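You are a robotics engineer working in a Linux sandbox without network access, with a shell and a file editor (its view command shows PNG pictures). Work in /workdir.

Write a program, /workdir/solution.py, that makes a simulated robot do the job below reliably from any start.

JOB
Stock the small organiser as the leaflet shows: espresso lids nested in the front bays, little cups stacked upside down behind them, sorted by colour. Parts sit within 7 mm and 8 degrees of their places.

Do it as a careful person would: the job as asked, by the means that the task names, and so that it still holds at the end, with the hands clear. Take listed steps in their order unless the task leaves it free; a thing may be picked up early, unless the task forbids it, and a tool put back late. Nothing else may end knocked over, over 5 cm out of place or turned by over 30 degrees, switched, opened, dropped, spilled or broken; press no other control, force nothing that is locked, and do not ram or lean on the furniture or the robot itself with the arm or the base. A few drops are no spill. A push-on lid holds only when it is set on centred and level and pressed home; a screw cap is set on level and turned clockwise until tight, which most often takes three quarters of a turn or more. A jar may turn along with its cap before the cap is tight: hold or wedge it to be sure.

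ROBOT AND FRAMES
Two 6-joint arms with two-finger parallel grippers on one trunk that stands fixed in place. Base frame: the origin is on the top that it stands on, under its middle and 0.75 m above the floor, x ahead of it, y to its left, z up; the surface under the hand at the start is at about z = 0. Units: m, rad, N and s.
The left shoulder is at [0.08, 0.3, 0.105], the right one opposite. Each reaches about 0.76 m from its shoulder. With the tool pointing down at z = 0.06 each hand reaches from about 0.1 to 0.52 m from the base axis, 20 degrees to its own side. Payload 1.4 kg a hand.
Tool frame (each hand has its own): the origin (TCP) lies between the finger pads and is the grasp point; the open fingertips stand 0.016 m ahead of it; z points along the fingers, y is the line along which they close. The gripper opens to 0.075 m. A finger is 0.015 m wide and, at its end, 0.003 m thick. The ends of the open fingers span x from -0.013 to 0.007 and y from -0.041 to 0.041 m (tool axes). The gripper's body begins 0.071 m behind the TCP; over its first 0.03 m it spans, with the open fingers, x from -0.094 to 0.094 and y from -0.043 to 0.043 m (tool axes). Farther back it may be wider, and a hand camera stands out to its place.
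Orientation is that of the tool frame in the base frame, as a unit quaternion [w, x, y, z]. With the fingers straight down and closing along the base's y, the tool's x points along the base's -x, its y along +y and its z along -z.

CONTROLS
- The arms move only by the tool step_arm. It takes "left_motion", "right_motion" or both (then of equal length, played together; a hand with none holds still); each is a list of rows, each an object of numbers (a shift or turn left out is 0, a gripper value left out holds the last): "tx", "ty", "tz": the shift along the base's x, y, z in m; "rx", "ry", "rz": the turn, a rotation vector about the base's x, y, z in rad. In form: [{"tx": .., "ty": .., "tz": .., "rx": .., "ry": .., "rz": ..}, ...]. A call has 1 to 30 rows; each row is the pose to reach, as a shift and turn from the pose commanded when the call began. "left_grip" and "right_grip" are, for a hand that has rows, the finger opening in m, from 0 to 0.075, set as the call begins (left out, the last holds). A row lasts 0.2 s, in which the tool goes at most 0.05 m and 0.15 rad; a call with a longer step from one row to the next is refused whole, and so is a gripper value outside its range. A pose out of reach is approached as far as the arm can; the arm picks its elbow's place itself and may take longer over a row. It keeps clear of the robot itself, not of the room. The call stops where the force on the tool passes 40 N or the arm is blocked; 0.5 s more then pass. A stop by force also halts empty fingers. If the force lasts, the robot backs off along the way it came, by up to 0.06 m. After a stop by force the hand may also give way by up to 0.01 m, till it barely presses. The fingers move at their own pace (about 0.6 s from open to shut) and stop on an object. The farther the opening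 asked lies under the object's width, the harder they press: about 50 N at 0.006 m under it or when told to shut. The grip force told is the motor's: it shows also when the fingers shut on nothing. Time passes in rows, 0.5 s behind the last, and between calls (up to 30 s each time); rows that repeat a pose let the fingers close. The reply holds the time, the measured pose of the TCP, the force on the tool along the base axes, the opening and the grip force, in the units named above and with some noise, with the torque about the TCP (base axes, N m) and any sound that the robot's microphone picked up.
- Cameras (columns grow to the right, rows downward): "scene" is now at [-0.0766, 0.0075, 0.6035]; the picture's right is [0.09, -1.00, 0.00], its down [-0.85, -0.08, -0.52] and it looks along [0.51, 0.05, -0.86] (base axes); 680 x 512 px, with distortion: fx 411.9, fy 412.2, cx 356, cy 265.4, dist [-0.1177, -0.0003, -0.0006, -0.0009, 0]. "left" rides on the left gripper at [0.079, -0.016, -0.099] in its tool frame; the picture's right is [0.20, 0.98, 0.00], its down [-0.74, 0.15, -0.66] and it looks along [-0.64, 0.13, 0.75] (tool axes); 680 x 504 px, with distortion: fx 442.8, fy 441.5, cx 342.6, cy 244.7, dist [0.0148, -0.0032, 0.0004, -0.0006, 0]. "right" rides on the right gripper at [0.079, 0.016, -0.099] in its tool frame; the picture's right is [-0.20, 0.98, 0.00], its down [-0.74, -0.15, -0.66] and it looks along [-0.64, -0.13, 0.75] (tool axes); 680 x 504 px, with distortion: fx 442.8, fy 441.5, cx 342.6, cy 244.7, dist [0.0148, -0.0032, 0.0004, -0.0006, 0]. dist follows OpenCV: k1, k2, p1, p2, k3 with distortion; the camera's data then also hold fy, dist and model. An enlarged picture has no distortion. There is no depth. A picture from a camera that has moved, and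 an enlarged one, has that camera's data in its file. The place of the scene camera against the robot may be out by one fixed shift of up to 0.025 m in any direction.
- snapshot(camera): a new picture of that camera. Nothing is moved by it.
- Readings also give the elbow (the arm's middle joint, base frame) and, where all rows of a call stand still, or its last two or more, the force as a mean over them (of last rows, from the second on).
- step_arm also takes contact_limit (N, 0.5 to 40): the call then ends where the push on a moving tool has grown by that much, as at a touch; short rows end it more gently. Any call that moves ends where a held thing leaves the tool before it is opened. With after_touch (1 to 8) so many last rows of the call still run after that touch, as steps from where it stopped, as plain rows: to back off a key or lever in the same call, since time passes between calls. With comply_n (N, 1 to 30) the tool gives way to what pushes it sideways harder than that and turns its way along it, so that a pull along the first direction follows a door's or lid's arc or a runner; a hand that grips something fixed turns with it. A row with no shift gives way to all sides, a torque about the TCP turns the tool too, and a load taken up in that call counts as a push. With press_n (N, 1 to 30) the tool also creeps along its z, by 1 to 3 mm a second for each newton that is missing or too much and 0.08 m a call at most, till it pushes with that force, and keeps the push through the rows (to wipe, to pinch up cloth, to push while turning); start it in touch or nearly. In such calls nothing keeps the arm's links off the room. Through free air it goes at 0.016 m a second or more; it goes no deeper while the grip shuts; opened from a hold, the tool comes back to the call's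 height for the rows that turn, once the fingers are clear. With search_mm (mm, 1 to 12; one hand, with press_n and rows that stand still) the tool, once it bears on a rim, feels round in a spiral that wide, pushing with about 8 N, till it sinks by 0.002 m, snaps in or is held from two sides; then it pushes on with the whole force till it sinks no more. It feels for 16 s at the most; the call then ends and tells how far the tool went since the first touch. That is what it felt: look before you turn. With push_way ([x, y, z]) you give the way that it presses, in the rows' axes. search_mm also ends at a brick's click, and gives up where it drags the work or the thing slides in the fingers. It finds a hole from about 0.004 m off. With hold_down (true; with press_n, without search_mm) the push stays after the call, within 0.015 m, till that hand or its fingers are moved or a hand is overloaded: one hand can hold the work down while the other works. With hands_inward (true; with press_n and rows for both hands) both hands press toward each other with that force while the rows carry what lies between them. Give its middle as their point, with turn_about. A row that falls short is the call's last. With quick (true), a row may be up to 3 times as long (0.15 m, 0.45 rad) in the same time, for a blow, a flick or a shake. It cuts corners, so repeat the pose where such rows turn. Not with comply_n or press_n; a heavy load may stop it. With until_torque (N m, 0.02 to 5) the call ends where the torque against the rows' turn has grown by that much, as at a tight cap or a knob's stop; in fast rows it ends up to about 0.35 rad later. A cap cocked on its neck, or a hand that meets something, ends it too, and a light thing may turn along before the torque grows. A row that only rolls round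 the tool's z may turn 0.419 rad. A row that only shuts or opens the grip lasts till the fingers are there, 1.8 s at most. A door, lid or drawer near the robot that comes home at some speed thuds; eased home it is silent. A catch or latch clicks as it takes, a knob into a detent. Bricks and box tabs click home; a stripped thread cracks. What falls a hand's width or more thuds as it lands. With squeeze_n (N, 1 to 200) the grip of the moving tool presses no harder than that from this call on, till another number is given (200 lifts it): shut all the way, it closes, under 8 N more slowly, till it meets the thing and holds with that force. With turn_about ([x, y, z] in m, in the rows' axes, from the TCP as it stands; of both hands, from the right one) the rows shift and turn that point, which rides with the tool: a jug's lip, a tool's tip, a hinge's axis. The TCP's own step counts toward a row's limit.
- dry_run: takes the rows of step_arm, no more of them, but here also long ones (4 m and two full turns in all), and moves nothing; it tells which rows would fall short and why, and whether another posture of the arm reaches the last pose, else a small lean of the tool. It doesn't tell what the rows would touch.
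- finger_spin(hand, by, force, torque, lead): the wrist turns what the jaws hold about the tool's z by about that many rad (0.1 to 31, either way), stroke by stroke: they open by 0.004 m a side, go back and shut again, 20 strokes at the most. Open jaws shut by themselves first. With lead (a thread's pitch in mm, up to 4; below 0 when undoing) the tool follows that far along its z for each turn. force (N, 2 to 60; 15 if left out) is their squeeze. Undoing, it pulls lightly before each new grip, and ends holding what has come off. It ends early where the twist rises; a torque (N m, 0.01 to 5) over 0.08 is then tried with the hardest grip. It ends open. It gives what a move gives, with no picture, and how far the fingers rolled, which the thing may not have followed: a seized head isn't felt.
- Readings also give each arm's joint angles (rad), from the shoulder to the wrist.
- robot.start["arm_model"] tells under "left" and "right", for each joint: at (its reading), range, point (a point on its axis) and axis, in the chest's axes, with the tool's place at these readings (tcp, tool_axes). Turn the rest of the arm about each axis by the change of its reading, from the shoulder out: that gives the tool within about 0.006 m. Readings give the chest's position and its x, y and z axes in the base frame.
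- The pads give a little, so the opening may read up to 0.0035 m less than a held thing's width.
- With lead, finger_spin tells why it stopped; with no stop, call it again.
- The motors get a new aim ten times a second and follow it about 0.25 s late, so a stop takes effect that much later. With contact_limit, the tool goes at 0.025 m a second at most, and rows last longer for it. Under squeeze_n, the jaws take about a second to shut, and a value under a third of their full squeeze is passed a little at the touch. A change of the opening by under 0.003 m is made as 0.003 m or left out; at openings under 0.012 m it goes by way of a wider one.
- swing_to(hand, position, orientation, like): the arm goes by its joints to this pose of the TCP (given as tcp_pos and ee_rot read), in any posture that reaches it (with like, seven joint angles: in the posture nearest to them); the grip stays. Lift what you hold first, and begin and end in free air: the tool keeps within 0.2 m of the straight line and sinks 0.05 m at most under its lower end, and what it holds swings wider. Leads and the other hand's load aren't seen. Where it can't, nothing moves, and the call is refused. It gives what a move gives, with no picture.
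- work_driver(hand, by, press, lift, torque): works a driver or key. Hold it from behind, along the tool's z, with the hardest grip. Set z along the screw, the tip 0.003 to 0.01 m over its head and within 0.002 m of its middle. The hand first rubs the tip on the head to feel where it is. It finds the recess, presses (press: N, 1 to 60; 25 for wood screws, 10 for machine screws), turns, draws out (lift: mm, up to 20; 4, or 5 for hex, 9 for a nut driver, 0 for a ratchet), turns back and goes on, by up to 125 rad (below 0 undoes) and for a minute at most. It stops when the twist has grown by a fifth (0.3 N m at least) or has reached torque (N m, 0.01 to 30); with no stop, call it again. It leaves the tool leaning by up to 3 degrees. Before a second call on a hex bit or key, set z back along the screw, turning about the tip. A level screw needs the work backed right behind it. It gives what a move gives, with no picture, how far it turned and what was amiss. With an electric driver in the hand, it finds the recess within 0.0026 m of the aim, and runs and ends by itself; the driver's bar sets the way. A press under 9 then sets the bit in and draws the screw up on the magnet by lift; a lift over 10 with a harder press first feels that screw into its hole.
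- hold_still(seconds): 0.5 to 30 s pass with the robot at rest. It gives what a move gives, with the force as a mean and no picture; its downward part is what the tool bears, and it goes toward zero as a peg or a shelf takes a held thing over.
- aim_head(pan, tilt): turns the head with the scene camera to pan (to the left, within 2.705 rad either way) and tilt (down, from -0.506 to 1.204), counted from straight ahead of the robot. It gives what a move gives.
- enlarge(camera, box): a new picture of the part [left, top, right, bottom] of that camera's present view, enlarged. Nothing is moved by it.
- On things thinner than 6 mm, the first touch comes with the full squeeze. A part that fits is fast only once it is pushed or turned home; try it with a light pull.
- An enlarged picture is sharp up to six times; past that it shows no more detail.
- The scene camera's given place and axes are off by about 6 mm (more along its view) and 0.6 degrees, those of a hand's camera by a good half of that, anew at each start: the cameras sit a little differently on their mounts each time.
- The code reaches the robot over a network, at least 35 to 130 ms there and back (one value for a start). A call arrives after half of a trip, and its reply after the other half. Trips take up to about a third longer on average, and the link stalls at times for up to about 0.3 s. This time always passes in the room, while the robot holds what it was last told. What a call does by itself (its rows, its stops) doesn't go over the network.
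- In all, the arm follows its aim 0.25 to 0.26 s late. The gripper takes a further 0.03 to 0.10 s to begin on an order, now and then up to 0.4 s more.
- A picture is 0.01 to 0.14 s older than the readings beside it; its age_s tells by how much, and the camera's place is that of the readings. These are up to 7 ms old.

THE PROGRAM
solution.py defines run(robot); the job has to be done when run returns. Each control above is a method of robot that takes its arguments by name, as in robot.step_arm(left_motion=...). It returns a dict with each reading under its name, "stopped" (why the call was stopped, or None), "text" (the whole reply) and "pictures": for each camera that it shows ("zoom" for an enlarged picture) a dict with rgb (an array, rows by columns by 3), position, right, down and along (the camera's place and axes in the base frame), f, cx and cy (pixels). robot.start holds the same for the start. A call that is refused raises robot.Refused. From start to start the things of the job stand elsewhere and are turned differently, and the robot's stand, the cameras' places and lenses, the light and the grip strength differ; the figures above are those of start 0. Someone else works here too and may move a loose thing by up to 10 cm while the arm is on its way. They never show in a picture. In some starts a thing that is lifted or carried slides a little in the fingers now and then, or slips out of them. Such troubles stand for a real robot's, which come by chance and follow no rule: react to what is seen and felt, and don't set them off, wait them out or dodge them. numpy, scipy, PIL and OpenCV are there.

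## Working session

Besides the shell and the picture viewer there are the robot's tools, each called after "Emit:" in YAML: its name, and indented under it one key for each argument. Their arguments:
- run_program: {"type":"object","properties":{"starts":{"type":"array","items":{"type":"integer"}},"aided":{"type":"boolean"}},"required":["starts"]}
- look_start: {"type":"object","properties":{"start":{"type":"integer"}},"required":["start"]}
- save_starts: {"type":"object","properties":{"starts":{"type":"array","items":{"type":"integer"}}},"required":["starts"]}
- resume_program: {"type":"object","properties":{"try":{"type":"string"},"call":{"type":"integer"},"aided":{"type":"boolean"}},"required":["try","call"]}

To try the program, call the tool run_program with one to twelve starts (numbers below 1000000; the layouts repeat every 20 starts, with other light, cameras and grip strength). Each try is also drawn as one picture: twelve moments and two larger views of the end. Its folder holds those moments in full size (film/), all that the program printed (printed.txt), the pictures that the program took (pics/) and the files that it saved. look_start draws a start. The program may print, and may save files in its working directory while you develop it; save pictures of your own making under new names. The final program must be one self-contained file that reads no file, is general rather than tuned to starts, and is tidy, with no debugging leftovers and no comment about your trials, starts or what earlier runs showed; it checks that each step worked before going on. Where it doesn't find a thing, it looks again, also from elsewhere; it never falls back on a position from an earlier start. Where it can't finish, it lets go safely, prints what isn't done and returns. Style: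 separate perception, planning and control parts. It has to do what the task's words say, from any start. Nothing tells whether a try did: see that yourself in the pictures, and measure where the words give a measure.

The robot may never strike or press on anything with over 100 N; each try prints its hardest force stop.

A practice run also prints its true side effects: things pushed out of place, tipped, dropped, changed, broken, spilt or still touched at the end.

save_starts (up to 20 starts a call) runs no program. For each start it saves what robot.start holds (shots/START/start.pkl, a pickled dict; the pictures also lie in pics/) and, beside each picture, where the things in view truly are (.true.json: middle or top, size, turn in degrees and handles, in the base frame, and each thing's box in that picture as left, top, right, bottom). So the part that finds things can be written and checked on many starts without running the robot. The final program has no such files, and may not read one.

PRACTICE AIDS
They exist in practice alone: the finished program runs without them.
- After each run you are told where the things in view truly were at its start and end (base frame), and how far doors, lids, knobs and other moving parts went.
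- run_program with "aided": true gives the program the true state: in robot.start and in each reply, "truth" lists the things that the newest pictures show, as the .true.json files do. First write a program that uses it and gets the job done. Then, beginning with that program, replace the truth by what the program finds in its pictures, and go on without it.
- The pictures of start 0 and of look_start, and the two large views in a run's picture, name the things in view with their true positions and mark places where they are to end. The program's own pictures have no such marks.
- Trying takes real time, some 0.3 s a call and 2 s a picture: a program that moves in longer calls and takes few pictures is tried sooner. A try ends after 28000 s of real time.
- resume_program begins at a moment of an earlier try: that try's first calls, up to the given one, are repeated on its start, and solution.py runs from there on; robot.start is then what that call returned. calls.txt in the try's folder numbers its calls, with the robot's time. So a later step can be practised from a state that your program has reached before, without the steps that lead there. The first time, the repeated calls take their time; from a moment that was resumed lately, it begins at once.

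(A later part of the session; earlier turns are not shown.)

```bash
cd /workdir; cat src/d_parts.py src/e_survey.py
```

```text
# =============================================================================
# Perception: colours and marks of the parts
# =============================================================================

def colours_at(view, pose, points, normals=None):
    """The colours at a grid of points of a thing, and where the view really shows them."""
    points = apply(pose, points)
    pixels = view.project(points)
    shown = view.shows(pixels)
    if normals is not None:
        sight = view.eye - points
        facing = (sight * (normals @ pose[:3, :3].T)).sum(-1) / np.linalg.norm(sight, axis=-1)
        shown &= facing > 0.25
    return view.read(pixels, view.rgb), shown


def cone_grid(shape, angles, heights):
    """Points and normals on the slanted wall, a row for each height."""
    radii = np.interp(heights, (shape.rim_height, shape.height), (shape.cone_radius, shape.top_radius))
    slope = (shape.cone_radius - shape.top_radius) / (shape.height - shape.rim_height)
    points = np.array([ring(r, z, angles) for r, z in zip(radii, heights)])
    return points, np.broadcast_to(ring(1, slope, angles) / np.hypot(1, slope), points.shape)


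def colour_of(view, shape, pose):
    """'white', 'black' or 'brown', judged against the table round the part."""
    angles = np.linspace(0, 2 * np.pi, 48, endpoint=False)
    own, own_shown = colours_at(view, pose, *cone_grid(shape, angles, shape.height * np.linspace(0.45, 0.85, 5)))
    around, around_shown = colours_at(view, pose, np.array([ring(r, 0, angles) for r in (0.042, 0.048, 0.054)]))
    if own_shown.sum() < 10 or around_shown.sum() < 10:
        return None
    own, around = np.median(own[own_shown], 0) + 3, around[around_shown] + 3
    table = np.median(around[around.sum(1) >= np.percentile(around.sum(1), 60)], 0)
    relative = own / table
    if shape is CUP:
        return "brown" if relative[0] > 1.6 * relative[2] else "white" if relative.mean() > 0.28 else None
    return "white" if relative.mean() > 0.36 else "black"


def peak_of(scores, period):
    """The angle of the best of evenly spaced scores, its score, and the best score well away from it."""
    best, count = int(np.argmax(scores)), len(scores)
    apart = np.abs(wrap((np.arange(count) - best) * period / count, period)) > 25 * DEG
    return best * period / count, scores[best], scores[apart].max()


def sip_hole_turn(view, pose):
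    """The turn about a lid's axis that brings its sip hole onto its -x axis, or None.

    The hole shows whatever is behind it, so it is told by its oval edge. Edges are complex numbers of doubled angle.
    """
    angles, radii = np.arange(360) * DEG, np.arange(15.0, 24.1, 0.5) * MM
    colours, shown = colours_at(view, pose, np.array([ring(r, LID.height, angles + np.pi) for r in radii]))
    level = ndimage.gaussian_filter(np.log(colours + 12), (0.7, 1.0, 0), mode=("nearest", "wrap", "nearest"))
    slope = (np.roll(level, -1, 1) - np.roll(level, 1, 1)) / (2 * DEG * SIP_HOLE_AT)
    slope = MM * (slope + 1j * np.gradient(level, radii, axis=0))
    edges = shown * (slope ** 2).mean(2) / ((np.abs(slope) ** 2).mean(2) + 0.08 ** 2)
    half_length, half_width = SIP_HOLE_HALF_SIZE
    along, scores = wrap(angles)[None] * SIP_HOLE_AT / half_length, []
    for centre in SIP_HOLE_AT + np.linspace(-0.8, 0.8, 5) * MM:
        outward = (radii[:, None] - centre) / half_width
        size, normal = np.hypot(along, outward), along / half_length + 1j * outward / half_width + 1e-6
        weight = (size > 0.5) * np.exp(-0.5 * ((size - 1) * size / np.abs(normal) / (0.35 * MM)) ** 2)
        oval = weight * (normal / np.abs(normal)) ** 2 / weight.sum()
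        scores.append(slide(edges.real, oval.real) + slide(edges.imag, oval.imag))
    angle, best, rival = peak_of(np.max(scores, 0), 2 * np.pi)
    return angle if best > 0.45 and best > 1.4 * rival else None


def slide(values, pattern):
    """The sum of values under a pattern, for each circular shift of the pattern along the rows."""
    spectrum = np.fft.rfft(values.astype(float), axis=1) * np.fft.rfft(pattern.astype(float), axis=1).conj()
    return np.fft.irfft(spectrum.sum(0), values.shape[1])


def print_turn(view, pose, colour):
    """The turn about a cup's axis that brings its print where the leaflet has it, or None."""
    heights = np.arange(4.0, 58.0) * MM
    colours, shown = colours_at(view, pose, *cone_grid(CUP, np.arange(360) * DEG, heights))
    level = np.log(colours + 8)
    patch, sprig = np.zeros((2, len(heights), 360), np.uint8)
    for half in (0, 180):
        cv2.rectangle(patch, (CUP_PATCH[0] + half, CUP_PATCH[1] - 4), (CUP_PATCH[2] + half, CUP_PATCH[3] - 4), 1, -1)
        for leaf in CUP_SPRIG:
            cv2.fillPoly(sprig, [np.array(leaf) + (half, -4)], 1)

    def detail(image):
        weight = shown.astype(float)
        near, far = (ndimage.gaussian_filter(image * weight, s, mode=("nearest", "wrap")) / np.maximum(
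            ndimage.gaussian_filter(weight, s, mode=("nearest", "wrap")), 1e-3) for s in ((0.7, 1.2), (5, 8)))
        return (near - far) * weight

    scores, power, energy = 0, 0, 0
    for image, pattern in ((level[..., 2] - level[..., 0], patch * (0.8 if colour == "white" else 0.6)),
                           (-level.mean(2), sprig * (1.0 if colour == "white" else 0.6))):
        near, far = (ndimage.gaussian_filter(pattern, s, mode=("nearest", "wrap")) for s in ((0.7, 1.2), (5, 8)))
        seen = detail(image)
        scores, power = scores + slide(seen, near - far), power + slide(shown, (near - far) ** 2)
        energy += (seen ** 2).sum()
    angle, best, rival = peak_of((scores / np.sqrt((power + 5) * (energy + 1e-6)))[:180], np.pi)
    return angle if best > 0.15 and best > 2 * rival else None


def mark_turn(view, shape, pose, colour):
    """The turn about the part's axis that makes yaw 0 the leaflet's; None if its mark can't be seen."""
    angle = sip_hole_turn(view, pose) if shape is LID else print_turn(view, pose, colour)
    return None if angle is None else wrap(angle, shape.period)


# =============================================================================
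# Perception: the whole table in the scene camera
# =============================================================================

GRID_PITCH = 4 * MM
GRID_ORIGIN = np.array([-0.1, -0.64])
GRID = GRID_ORIGIN + GRID_PITCH * np.stack(np.meshgrid(np.arange(210), np.arange(320), indexing="ij"), -1)
TALLEST = 0.15


@dataclass(eq=False)
class Part:
    shape: RoundShape
    colour: str
    pose: np.ndarray            # its yaw is that of the part's mark, unless it has fallen
    fallen: bool = False        # it lies in some other way than standing on the table or on a stack
    doubt: np.ndarray = None    # how far off a fallen one may be, either way along the scene camera's sight

    @property
    def place(self):
        return self.pose[:3, 3]

    def deviation(self, pose):
        """How far it lies from this pose, in shares of what the job allows."""
        relative = inverse(pose) @ self.pose
        angle = max(abs(wrap(yaw_of(relative), self.shape.period)), angle_between(relative[:3, 2], UP))
        return max(np.linalg.norm(relative[:3, 3]) / ALLOWED_SHIFT, angle / ALLOWED_TURN)

    def __str__(self):
        return f"{self.colour} {self.shape.name} at ({self.place[0]:.3f}, {self.place[1]:.3f})"


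def flat_shifts(xs, ys, z=0.0):
    return np.stack(np.meshgrid(xs, ys, [z], indexing="ij"), -1).reshape(-1, 3)


def at_height(view, point, height):
    """Where the line of sight through the point has this height."""
    return view.eye + (point - view.eye) * (view.eye[2] - height) / (view.eye[2] - point[2])


def find_organiser(view):
    """The organiser anywhere before the robot, in a picture of the whole table."""
    starts = []
    for x, y, yaw in itertools.product((0.27, 0.41), (-0.2, 0.0, 0.2), np.arange(-30, 31, 5) * DEG):
        shifts = flat_shifts(np.arange(-0.07, 0.07, 0.005), np.arange(-0.1, 0.1, 0.005))
        scores = score_shifts(view, ORGANISER, upright((x, y, 0), yaw), shifts, 2.5)
        starts.append((scores.max(), upright((x, y, 0) + shifts[scores.argmax()], yaw)))
    starts.sort(key=lambda start: -start[0])
    spread = belief(0.02, 0.7 * DEG, yaw=5 * DEG)
    return max((fit_outline(view, ORGANISER, pose, spread) for _, pose in starts[:6]), key=lambda fit: fit.merit)


def find_fixture(view, shape, known):
    """The pose of a large thing that stands square to the table, or None. It is first looked for where it was."""
    spread = belief(0.01, 0.3 * DEG, yaw=3 * DEG, height=1 * MM)
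    if known is not None:
        fit = fit_outline(view, shape, known, spread)
        if fit.merit > 0.5:
            return fit.pose
    shifts, fits = flat_shifts(np.arange(0.3, 0.68, 0.004), np.arange(-0.3, 0.3, 0.004)), []
    for pose in (make_pose((0, y, 0)) for y in (-0.3, 0.3)):
        best = shifts[score_shifts(view, shape, pose, shifts, 2.5).argmax()]
        fits.append(fit_outline(view, shape, shifted(pose, best), spread))
    fit = max(fits, key=lambda fit: fit.merit)
    return fit.pose if fit.merit > 0.45 else known


def round_things(view):
    """Whatever looks like a lid or a cup standing on the table, the likeliest first: (shape, fit)."""
    tile, steps = 0.08, np.arange(-0.04, 0.04, 0.0025)
    xs, ys = 0.08 + tile * np.arange(8), -0.48 + tile * np.arange(13)
    shifts, spread, found = flat_shifts(steps, steps), belief(0.005, 0.3 * DEG, height=0.002), []
    for shape in (LID, CUP):
        scores = np.block([[score_shifts(view, shape, make_pose((x, y, 0)), shifts, 1, 50).reshape(len(steps), -1)
                            for y in ys] for x in xs])
        peaks = np.argwhere((scores >= ndimage.maximum_filter(scores, 9)) & (scores > 0.15))
        for i, j in sorted(peaks, key=lambda peak: -scores[tuple(peak)])[:30]:
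            pose = make_pose((xs[0] + steps[0] + 0.0025 * i, ys[0] + steps[0] + 0.0025 * j, 0))
            fit = fit_outline(view, shape, pose, spread, widths=(1.5, 1.0, 0.8))
            if fit.seen > 0.5 and fit.merit > 0.36:
                found.append((shape, fit))
    return sorted(found, key=lambda item: -item[1].merit)


class Change:
    """How much a picture of the table has changed before each of its points."""

    def __init__(self, before, now):
        self.view, self.floor = now, np.dstack([GRID, np.zeros(GRID.shape[:2])])
        old, new = (view.read(view.project(self.floor), np.log(view.smooth + 20)) for view in (before, now))
        shown = now.shows(now.project(self.floor)) & (np.abs(GRID[..., 1]) < 0.46)
        self.size = np.minimum(np.abs(new - old - np.median((new - old)[shown], 0)).mean(2) * shown, 0.12)

    def spots(self):
        """The points where it has changed over a part's width, the likeliest first."""
        size = ndimage.gaussian_filter(self.size, 4)
        peaks = (size >= ndimage.maximum_filter(size, 15)) & (size > 0.045)
        return self.floor[peaks][np.argsort(-size[peaks])]

    def behind(self, hull):
        """The mean change where the picture shows this hull."""
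        inside = self.view.read(self.view.project(self.floor), np.float32(self.view.silhouette(hull, 1)))
        return (self.size * inside).sum() / (inside.sum() + 1e-9)


def find_lying(view, shape, spot, ways, level, spread, tries):
    """The best fit of a part that lies before this spot with its lowest point about at level.

    ways tells how it may lie: the headings and tilts of its axis.
    """
    middle, steps, starts = shape.height / 2 * UP, np.arange(-0.033, 0.034, 0.003), []
    shifts = flat_shifts(steps, steps)
    for heading, tilt in ways:
        rotation = turn(heading * UP) @ turn((0, tilt, 0))
        height = level + ((middle - shape.hull()) @ rotation[2]).max()
        pose = make_pose(at_height(view, spot, height) - rotation @ middle, rotation)
        scores = score_shifts(view, shape, pose, shifts, 4, 60)
        peaks = scores >= ndimage.maximum_filter(scores.reshape(len(steps), -1), 3).ravel()
        starts += [(score, pose, shift) for score, shift in zip(scores[peaks], shifts[peaks])]
    starts.sort(key=lambda start: -start[0])
    return max((fit_outline(view, shape, shifted(pose, shift), spread) for _, pose, shift in starts[:tries]),
               key=lambda fit: fit.merit)


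def find_anyhow(view, shape, spot, table):
    """Fits of a part before this spot that rests on the table or on something known, each with its merit."""
    on_side = np.pi / 2 + np.arctan2(shape.radius - shape.top_radius, shape.height)
    at_rest = [(0, 0), (0, np.pi)] + [(heading * DEG, on_side) for heading in range(0, 360, 10) if shape is CUP]
    fit = find_lying(view, shape, spot, at_rest, 0.0, belief(0.01, 1 * DEG, yaw=8 * DEG, height=2 * MM), 12)
    yield fit, fit.merit
    anyhow = list(zip(np.arange(200) * 137.5 * DEG, np.arccos(np.linspace(1, -1, 200))))
    for level in (0.0, 0.025, 0.05, 0.075):
        if table.to_things(at_height(view, spot, level + 0.015)[None]) < (0.04 if level else 0.06):
            fit = find_lying(view, shape, spot, anyhow, level, belief(0.01, 10 * DEG, height=4 * MM + level / 10), 30)
            if table.to_things(apply(fit.pose, shape.hull())) < 10 * MM:
                yield fit, fit.merit - 0.06


def measure_in_bay(view, part, anyhow=False):
    """The part as the view shows it near its pose, or None. With anyhow it may lie anywhere in the bay."""
    shape, reach = part.shape, 25 * MM if anyhow else 10 * MM
    crown, tilt = CrownShape(shape), 2 * DEG if shape is LID else 1 * DEG
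    slants = np.vstack([np.zeros(3), ring(14 * DEG, 0, np.arange(6) * np.pi / 3)])
    level = search_outline(view, crown, part.pose, belief(0.4 * reach, tilt, height=1 * MM), reach)
    aslant = search_outline(view, crown, part.pose, belief(0.6 * reach, 8 * DEG, height=3 * MM), reach,
                            turns=slants, tries=8)
    fit = aslant if aslant.support > level.support + 0.09 else level
    angle = mark_turn(view, shape, fit.pose, part.colour) if fit.support > 0.48 else None
    log('bay', fit=fit, err=difference(fit.pose, part.pose), mark=angle, part=str(part), anyhow=anyhow)  #DEV
    if fit.support <= 0.48 or anyhow and angle is None:
        return None
    pose = spun(fit.pose, angle or 0.0)
    if angle_between(pose[:3, 2], UP) < 7 * DEG:
        pose = upright(apply(pose, shape.height * UP) - shape.height * UP, yaw_of(pose))
    return Part(shape, part.colour, pose)


def clutter_heights(view, organiser, known):
    """How high something unknown may stand on each grid cell, where the view shows no table, mat or known hull."""
    level = np.log(cv2.GaussianBlur(view.rgb, (0, 0), 1.5) + 6)
    sample = view.project(apply(organiser, flat_shifts(np.linspace(-0.18, -0.11, 8), np.linspace(-0.1, 0.1, 12))))
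    relative = level - np.median(view.read(sample[None], level)[0], 0)
    slope = np.hypot(*np.gradient(level.mean(2)))
    table = (relative.mean(2) > -1.0) & (relative[..., 0] - relative[..., 2] < 0.3) & (slope < 0.035)
    mat = (relative[..., 0] - relative[..., 1] > 0.3) & (relative[..., 0] > -1.8)
    labels, count = ndimage.label(ndimage.binary_opening(table, np.ones((3, 3))))
    large = np.flatnonzero(np.bincount(labels.ravel(), minlength=count + 1) > 2500)
    bare = np.isin(labels, large[large > 0]) | ndimage.binary_opening(mat, np.ones((3, 3)))
    for hull in known:
        bare |= view.silhouette(hull, 5)
    taken = ndimage.binary_opening(~bare, np.ones((8, 8))).astype(np.float32)
    heights, standing = np.zeros(GRID.shape[:2]), np.ones(GRID.shape[:2], bool)
    for z in np.arange(0, TALLEST + 0.001, 0.01):
        standing &= view.read(view.project(np.dstack([GRID, np.full(GRID.shape[:2], z)])), taken) > 0.5
        heights[standing] = z
    return heights


class Table:
    """What is known of the things on the table."""

    def __init__(self):
        self.organiser = None
        self.fixtures = {BOARD: None, BIG_ORGANISER: None}
        self.loose = []      # parts that are not known to be in their places, be they in a bay
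        self.fallen = []
        self.carried = []
        self.stocked = {bay: [] for bay in LEAFLET}
        self.clutter = None

    def lacking(self, bay):
        return bay.count - len(self.stocked[bay])

    def lost(self):
        """The bays for which too few parts are known."""
        return [bay for bay in LEAFLET if len(bay.own(self.loose + self.fallen + self.carried)) < self.lacking(bay)]

    def next_seat(self, bay):
        return self.organiser @ bay.seat(len(self.stocked[bay]))

    def next_aim(self, bay):
        """The next seat, but near enough to the stack as it stands for a part to drop into place."""
        seat, stack = self.next_seat(bay), self.stocked[bay]
        aside = (stack[-1].place - seat[:3, 3]) * (1, 1, 0) if stack else np.zeros(3)
        return shifted(seat, aside * (1 - bay.shape.play / max(np.linalg.norm(aside), bay.shape.play)))

    def bay_at(self, place):
        local = apply(inverse(self.organiser), place) * (1, 1, 0)
        if ORGANISER.distance(local) > 0:
            return None
        return min(LEAFLET, key=lambda bay: np.linalg.norm((local - bay.floor)[:2]))

    def loose_in(self, bay):
        """The loose parts in this bay; with None, those outside the organiser."""
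        return [part for part in self.loose if self.bay_at(part.place) is bay]

    def in_bays(self, bays=LEAFLET):
        return [part for bay in bays if bay is not None for part in self.stocked[bay] + self.loose_in(bay)]

    def parts(self):
        return self.loose_in(None) + self.in_bays() + self.fallen

    def move_organiser(self, pose):
        for part in self.in_bays():
            part.pose = pose @ inverse(self.organiser) @ part.pose
        self.organiser = pose

    def things(self, without=()):
        """The shape and pose of the known things, the organiser and some parts aside."""
        fixtures = [(shape, pose) for shape, pose in self.fixtures.items() if pose is not None]
        return fixtures + [(part.shape, part.pose) for part in self.parts() if part not in without]

    def to_things(self, points):
        """How near these points come to anything known."""
        return min(shape.distance(apply(inverse(pose), points)).min()
                   for shape, pose in [(ORGANISER, self.organiser), *self.things()])

    def hulls(self):
        hulls = [apply(pose, shape.hull()) for shape, pose in [(ORGANISER, self.organiser), *self.things()]]
        big = self.fixtures[BIG_ORGANISER]
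        return hulls if big is None else hulls + [apply(big, hull) for hull in BIG_ORGANISER.cup_hulls()]

    def hulls_before(self, part, eye):
        """The hulls of the things that may hide the part from this eye."""
        probes = np.array([part.place, part.place + 0.01 * (eye - part.place) * (1, 1, 0)]) + 5 * MM * UP
        hulls, others = [], self.things([part, *self.in_bays([self.bay_at(part.place)])])
        for shape, pose in [(ORGANISER, self.organiser), *others]:
            here, nearer = shape.distance(apply(inverse(pose), probes))
            if 0 < nearer < here:
                hulls.append(apply(pose, shape.hull()))
        return hulls

    def is_free(self, place):
        """Whether a part that isn't known yet could stand here, outside the organiser."""
        outside = np.abs(apply(inverse(self.organiser), place)[:2]) - (ORGANISER.half_depth, ORGANISER.half_width)
        apart = [np.linalg.norm(part.place - place) for part in self.loose + self.fallen]
        return outside.max() > 0.02 and min(apart, default=1.0) > 0.052

    def knows(self, shape, pose):
        """Whether a known part lies about like this."""
        return any(part.shape is shape and np.linalg.norm((part.place - pose[:3, 3]) * (1, 1, 0.5)) < 12 * MM
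                   and angle_between(part.pose[:3, 2], pose[:3, 2]) < 25 * DEG for part in self.parts())


class Surveyor:
    """Keeps the table up to date with the scene camera. The arms must be out of its sight."""
    AIMS = ((0.0, 0.95), (-0.45, 0.95), (0.45, 0.95), (0.0, 1.2))

    def __init__(self, robot, table):
        self.robot, self.table = robot, table
        self.aim = None
        self.before = None    # the last picture of the table in which no part was amiss
        self.lift, self.twist = 0.0, np.eye(3)    # by which the camera's given pose is put right

    def _view(self, picture):
        view = View(picture)
        view.pose = make_pose(view.eye + self.lift * UP, view.pose[:3, :3] @ self.twist)
        return view

    def wide(self, aim):
        if aim != self.aim:
            self.robot.aim_head(pan=aim[0], tilt=aim[1])
            self.aim = aim
        return self._view(self.robot.snapshot(camera="scene")["pictures"]["scene"])

    def enlarged(self, wide, points):
        """A new, enlarged picture of where these points lie in the wide view."""
        pixels, whole = wide.project(points), np.array([wide.width, wide.height])
        size = whole * np.clip(((np.ptp(pixels, axis=0) + 24) / whole).max(), 1 / 5, 1)
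        corner = np.clip((pixels.min(0) + pixels.max(0) - size) / 2, 0, whole - size)
        box = [int(value) for value in (*corner, *(corner + size))]
        return self._view(self.robot.enlarge(camera="scene", box=box)["pictures"]["zoom"])

    def survey(self):
        """Returns whether the organiser was found."""
        for aim in self.AIMS:
            wide = self.wide(aim)
            if self._track_organiser(wide):
                break
        else:
            return False
        if aim != self.AIMS[0]:
            wide = self.wide(self.AIMS[0])
        self._look_over(wide)
        return True

    def _look_over(self, wide):
        table, close = self.table, self._close_up(wide)
        table.fixtures = {shape: find_fixture(wide, shape, pose) for shape, pose in table.fixtures.items()}
        inside = [measure_in_bay(close, part) for bay in LEAFLET for part in table.loose_in(bay)]
        table.loose = [part for part in table.loose_in(None) if self._still_there(wide, part)] + list(filter(None, inside))
        table.fallen = []
        if table.lost() and self.before is not None:
            self._look_for_fallen(wide)
        self._discover(self._cover(wide))
        for aim in self.AIMS[1:]:
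            if table.lost():
                self._discover(self._cover(self.wide(aim)))
        for bay in LEAFLET:
            if not table.loose_in(bay) and not table.fallen:
                self._check_stack(close, bay)
        if not table.lost() and not table.fallen:
            self.before = wide
        table.clutter = clutter_heights(wide, table.organiser, table.hulls())

    def _cover(self, view):
        view.cover(apply(self.table.organiser, ORGANISER.hull()), 2)
        for part in self.table.in_bays():
            view.cover(apply(part.pose, part.shape.hull()), 3)
        return view

    def _track_organiser(self, wide):
        known = self.table.organiser
        if known is not None:
            fit = fit_outline(wide, ORGANISER, known, belief(4 * MM, 0.05 * DEG, yaw=2 * DEG, height=0.2 * MM))
            step = difference(fit.pose, known)
            if fit.merit > 0.4 and np.linalg.norm(step[:3]) < 2 * MM and abs(step[5]) < 1 * DEG:
                return True
        fit = find_organiser(wide)
        if fit.merit < 0.35:
            return False
        close = self.enlarged(wide, apply(fit.pose, ORGANISER.hull()))
        tilt = 0.7 * DEG if known is None else 0.1 * DEG
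        fit = search_outline(close, ORGANISER, upright(fit.pose[:3, 3], yaw_of(fit.pose)),
                             belief(0.015, tilt, yaw=2 * DEG), 6 * MM, 8 * MM)
        if fit.merit < 0.4:
            return False
        if known is None:
            level = upright((0, 0, 0), yaw_of(fit.pose))[:3, :3] @ fit.pose[:3, :3].T
            place = close.eye + level @ (fit.pose[:3, 3] - close.eye)
            self.lift, self.twist = -place[2], close.pose[:3, :3].T @ level @ close.pose[:3, :3]
            wide.pose = make_pose(wide.eye + self.lift * UP, wide.pose[:3, :3] @ self.twist)
            self.table.organiser = upright(place * (1, 1, 0), yaw_of(fit.pose))
        else:
            self.table.move_organiser(upright(at_height(close, fit.pose[:3, 3], 0), yaw_of(fit.pose)))
        return True

    def _close_up(self, wide):
        """An enlarged view of the bays, with its pose set so that it shows the organiser where the table has it."""
        organiser = self.table.organiser
        box = np.vstack([ORGANISER.hull(), *(apply(bay.seat(bay.count - 1), bay.shape.hull()) for bay in LEAFLET)])
        close = self.enlarged(wide, apply(organiser, box))
        fit = search_outline(close, ORGANISER, organiser, belief(3 * MM, 0.05 * DEG, 1.5 * DEG, 0.2 * MM), 4 * MM)
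        log('insp', fit=fit, err=difference(fit.pose, organiser))  #DEV
        close.pose = organiser @ inverse(fit.pose) @ close.pose
        return close

    def _check_stack(self, close, bay):
        """If the stack's top is not as it was, a lost part has fallen on it, or else it counts as loose again."""
        table, stack = self.table, self.table.stocked[bay]
        top = measure_in_bay(close, stack[-1]) if stack else None
        if top: log('top', bay=str(bay), dev=round(top.deviation(stack[-1].pose), 2))  #DEV
        if top and np.linalg.norm(top.place - stack[-1].place) < 1.2 * MM and top.deviation(stack[-1].pose) < 0.5:
            return
        for kind in table.lost():
            if kind.shape is bay.shape or not stack:
                fallen = measure_in_bay(close, Part(kind.shape, kind.colour, table.next_seat(bay)), anyhow=True)
                if fallen:
                    table.loose.append(fallen)
                    return
        if stack:
            stack.pop()
            table.loose += [top] if top else []

    def _still_there(self, wide, part):
        fit = fit_outline(wide, part.shape, part.pose, belief(3 * MM, 0.3 * DEG, height=1 * MM), widths=(1.5, 1.0, 0.8))
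        return fit.merit > 0.36 and np.linalg.norm(fit.pose[:3, 3] - part.place) < 4 * MM

    def _look_for_fallen(self, wide):
        """Adds the lost parts that lie where the picture has changed."""
        change, found = Change(self.before, wide), []
        for spot in change.spots()[:6]:
            close = self.enlarged(wide, at_height(wide, spot, 0.02) + ring(0.075, 0, np.arange(8) * np.pi / 4))
            fits = [(merit - 4 * max(0.09 - change.behind(apply(fit.pose, shape.hull())), 0), close, shape, fit)
                    for shape in (LID, CUP) for fit, merit in find_anyhow(close, shape, spot, self.table)]
            found.append(max(fits, key=lambda item: item[0]))
        for merit, close, shape, fit in sorted(found, key=lambda item: -item[0]):
            log('fallen', fit=fit, merit=round(merit, 2), shape=shape.name, at=apply(fit.pose, shape.height / 2 * UP) / MM, tilt=round(np.arccos(fit.pose[2, 2]) / DEG), low=round(apply(fit.pose, shape.hull())[:, 2].min() / MM))  #DEV
            if merit > 0.48:
                self._admit_anyhow(close, shape, fit)

    def _admit_anyhow(self, view, shape, fit):
        table, pose, hull = self.table, fit.pose, apply(fit.pose, shape.hull())
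        lowest, kinds = hull[hull[:, 2].argmin()], [bay for bay in table.lost() if bay.shape is shape]
        on_table = lowest[2] < 12 * MM and table.bay_at(lowest) is None
        if on_table:
            pose = shifted(pose, at_height(view, lowest, 0) - lowest)
        if on_table and angle_between(pose[:3, 2], UP) < 7 * DEG:
            self._admit(view, shape, fit)
        elif kinds and not table.knows(shape, pose):
            doubt = np.zeros(3) if on_table else lowest - at_height(view, lowest, lowest[2] + 15 * MM)
            table.fallen.append(Part(shape, kinds[0].colour, pose, fallen=True, doubt=doubt))

    def _discover(self, wide):
        """Adds the parts that the wide view hints at and an enlarged one bears out."""
        hints = [(shape, fit.pose) for shape, fit in round_things(wide)] if self.table.lost() else []
        for _ in range(8):
            hints = [hint for hint in hints if self.table.is_free(hint[1][:3, 3])]
            if not hints or not self.table.lost():
                return
            near = [np.linalg.norm(pose[:3, 3] - hints[0][1][:3, 3]) < 0.15 for _, pose in hints]
            group = list(itertools.compress(hints, near))
            hints = list(itertools.compress(hints, np.logical_not(near)))
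            close = self.enlarged(wide, np.vstack([apply(pose, shape.hull()) for shape, pose in group]))
            spread = belief(5 * MM, 0.3 * DEG, height=3 * MM)
            fits = [(shape, search_outline(close, shape, pose, spread, 6 * MM, tries=2)) for shape, pose in group]
            for shape, fit in sorted(fits, key=lambda item: -item[1].merit):
                self._admit(close, shape, fit)

    def _admit(self, view, shape, fit):
        place, colour = at_height(view, fit.pose[:3, 3], 0), colour_of(view, shape, fit.pose)
        if fit.merit > 0.42 and colour and self.table.is_free(place):
            angle = mark_turn(view, shape, fit.pose, colour)
            if angle is not None or fit.merit > 0.6:
                yaw = yaw_of(fit.pose) + (angle or 0.0)
                self.table.loose.append(Part(shape, colour, upright(place, yaw)))
```

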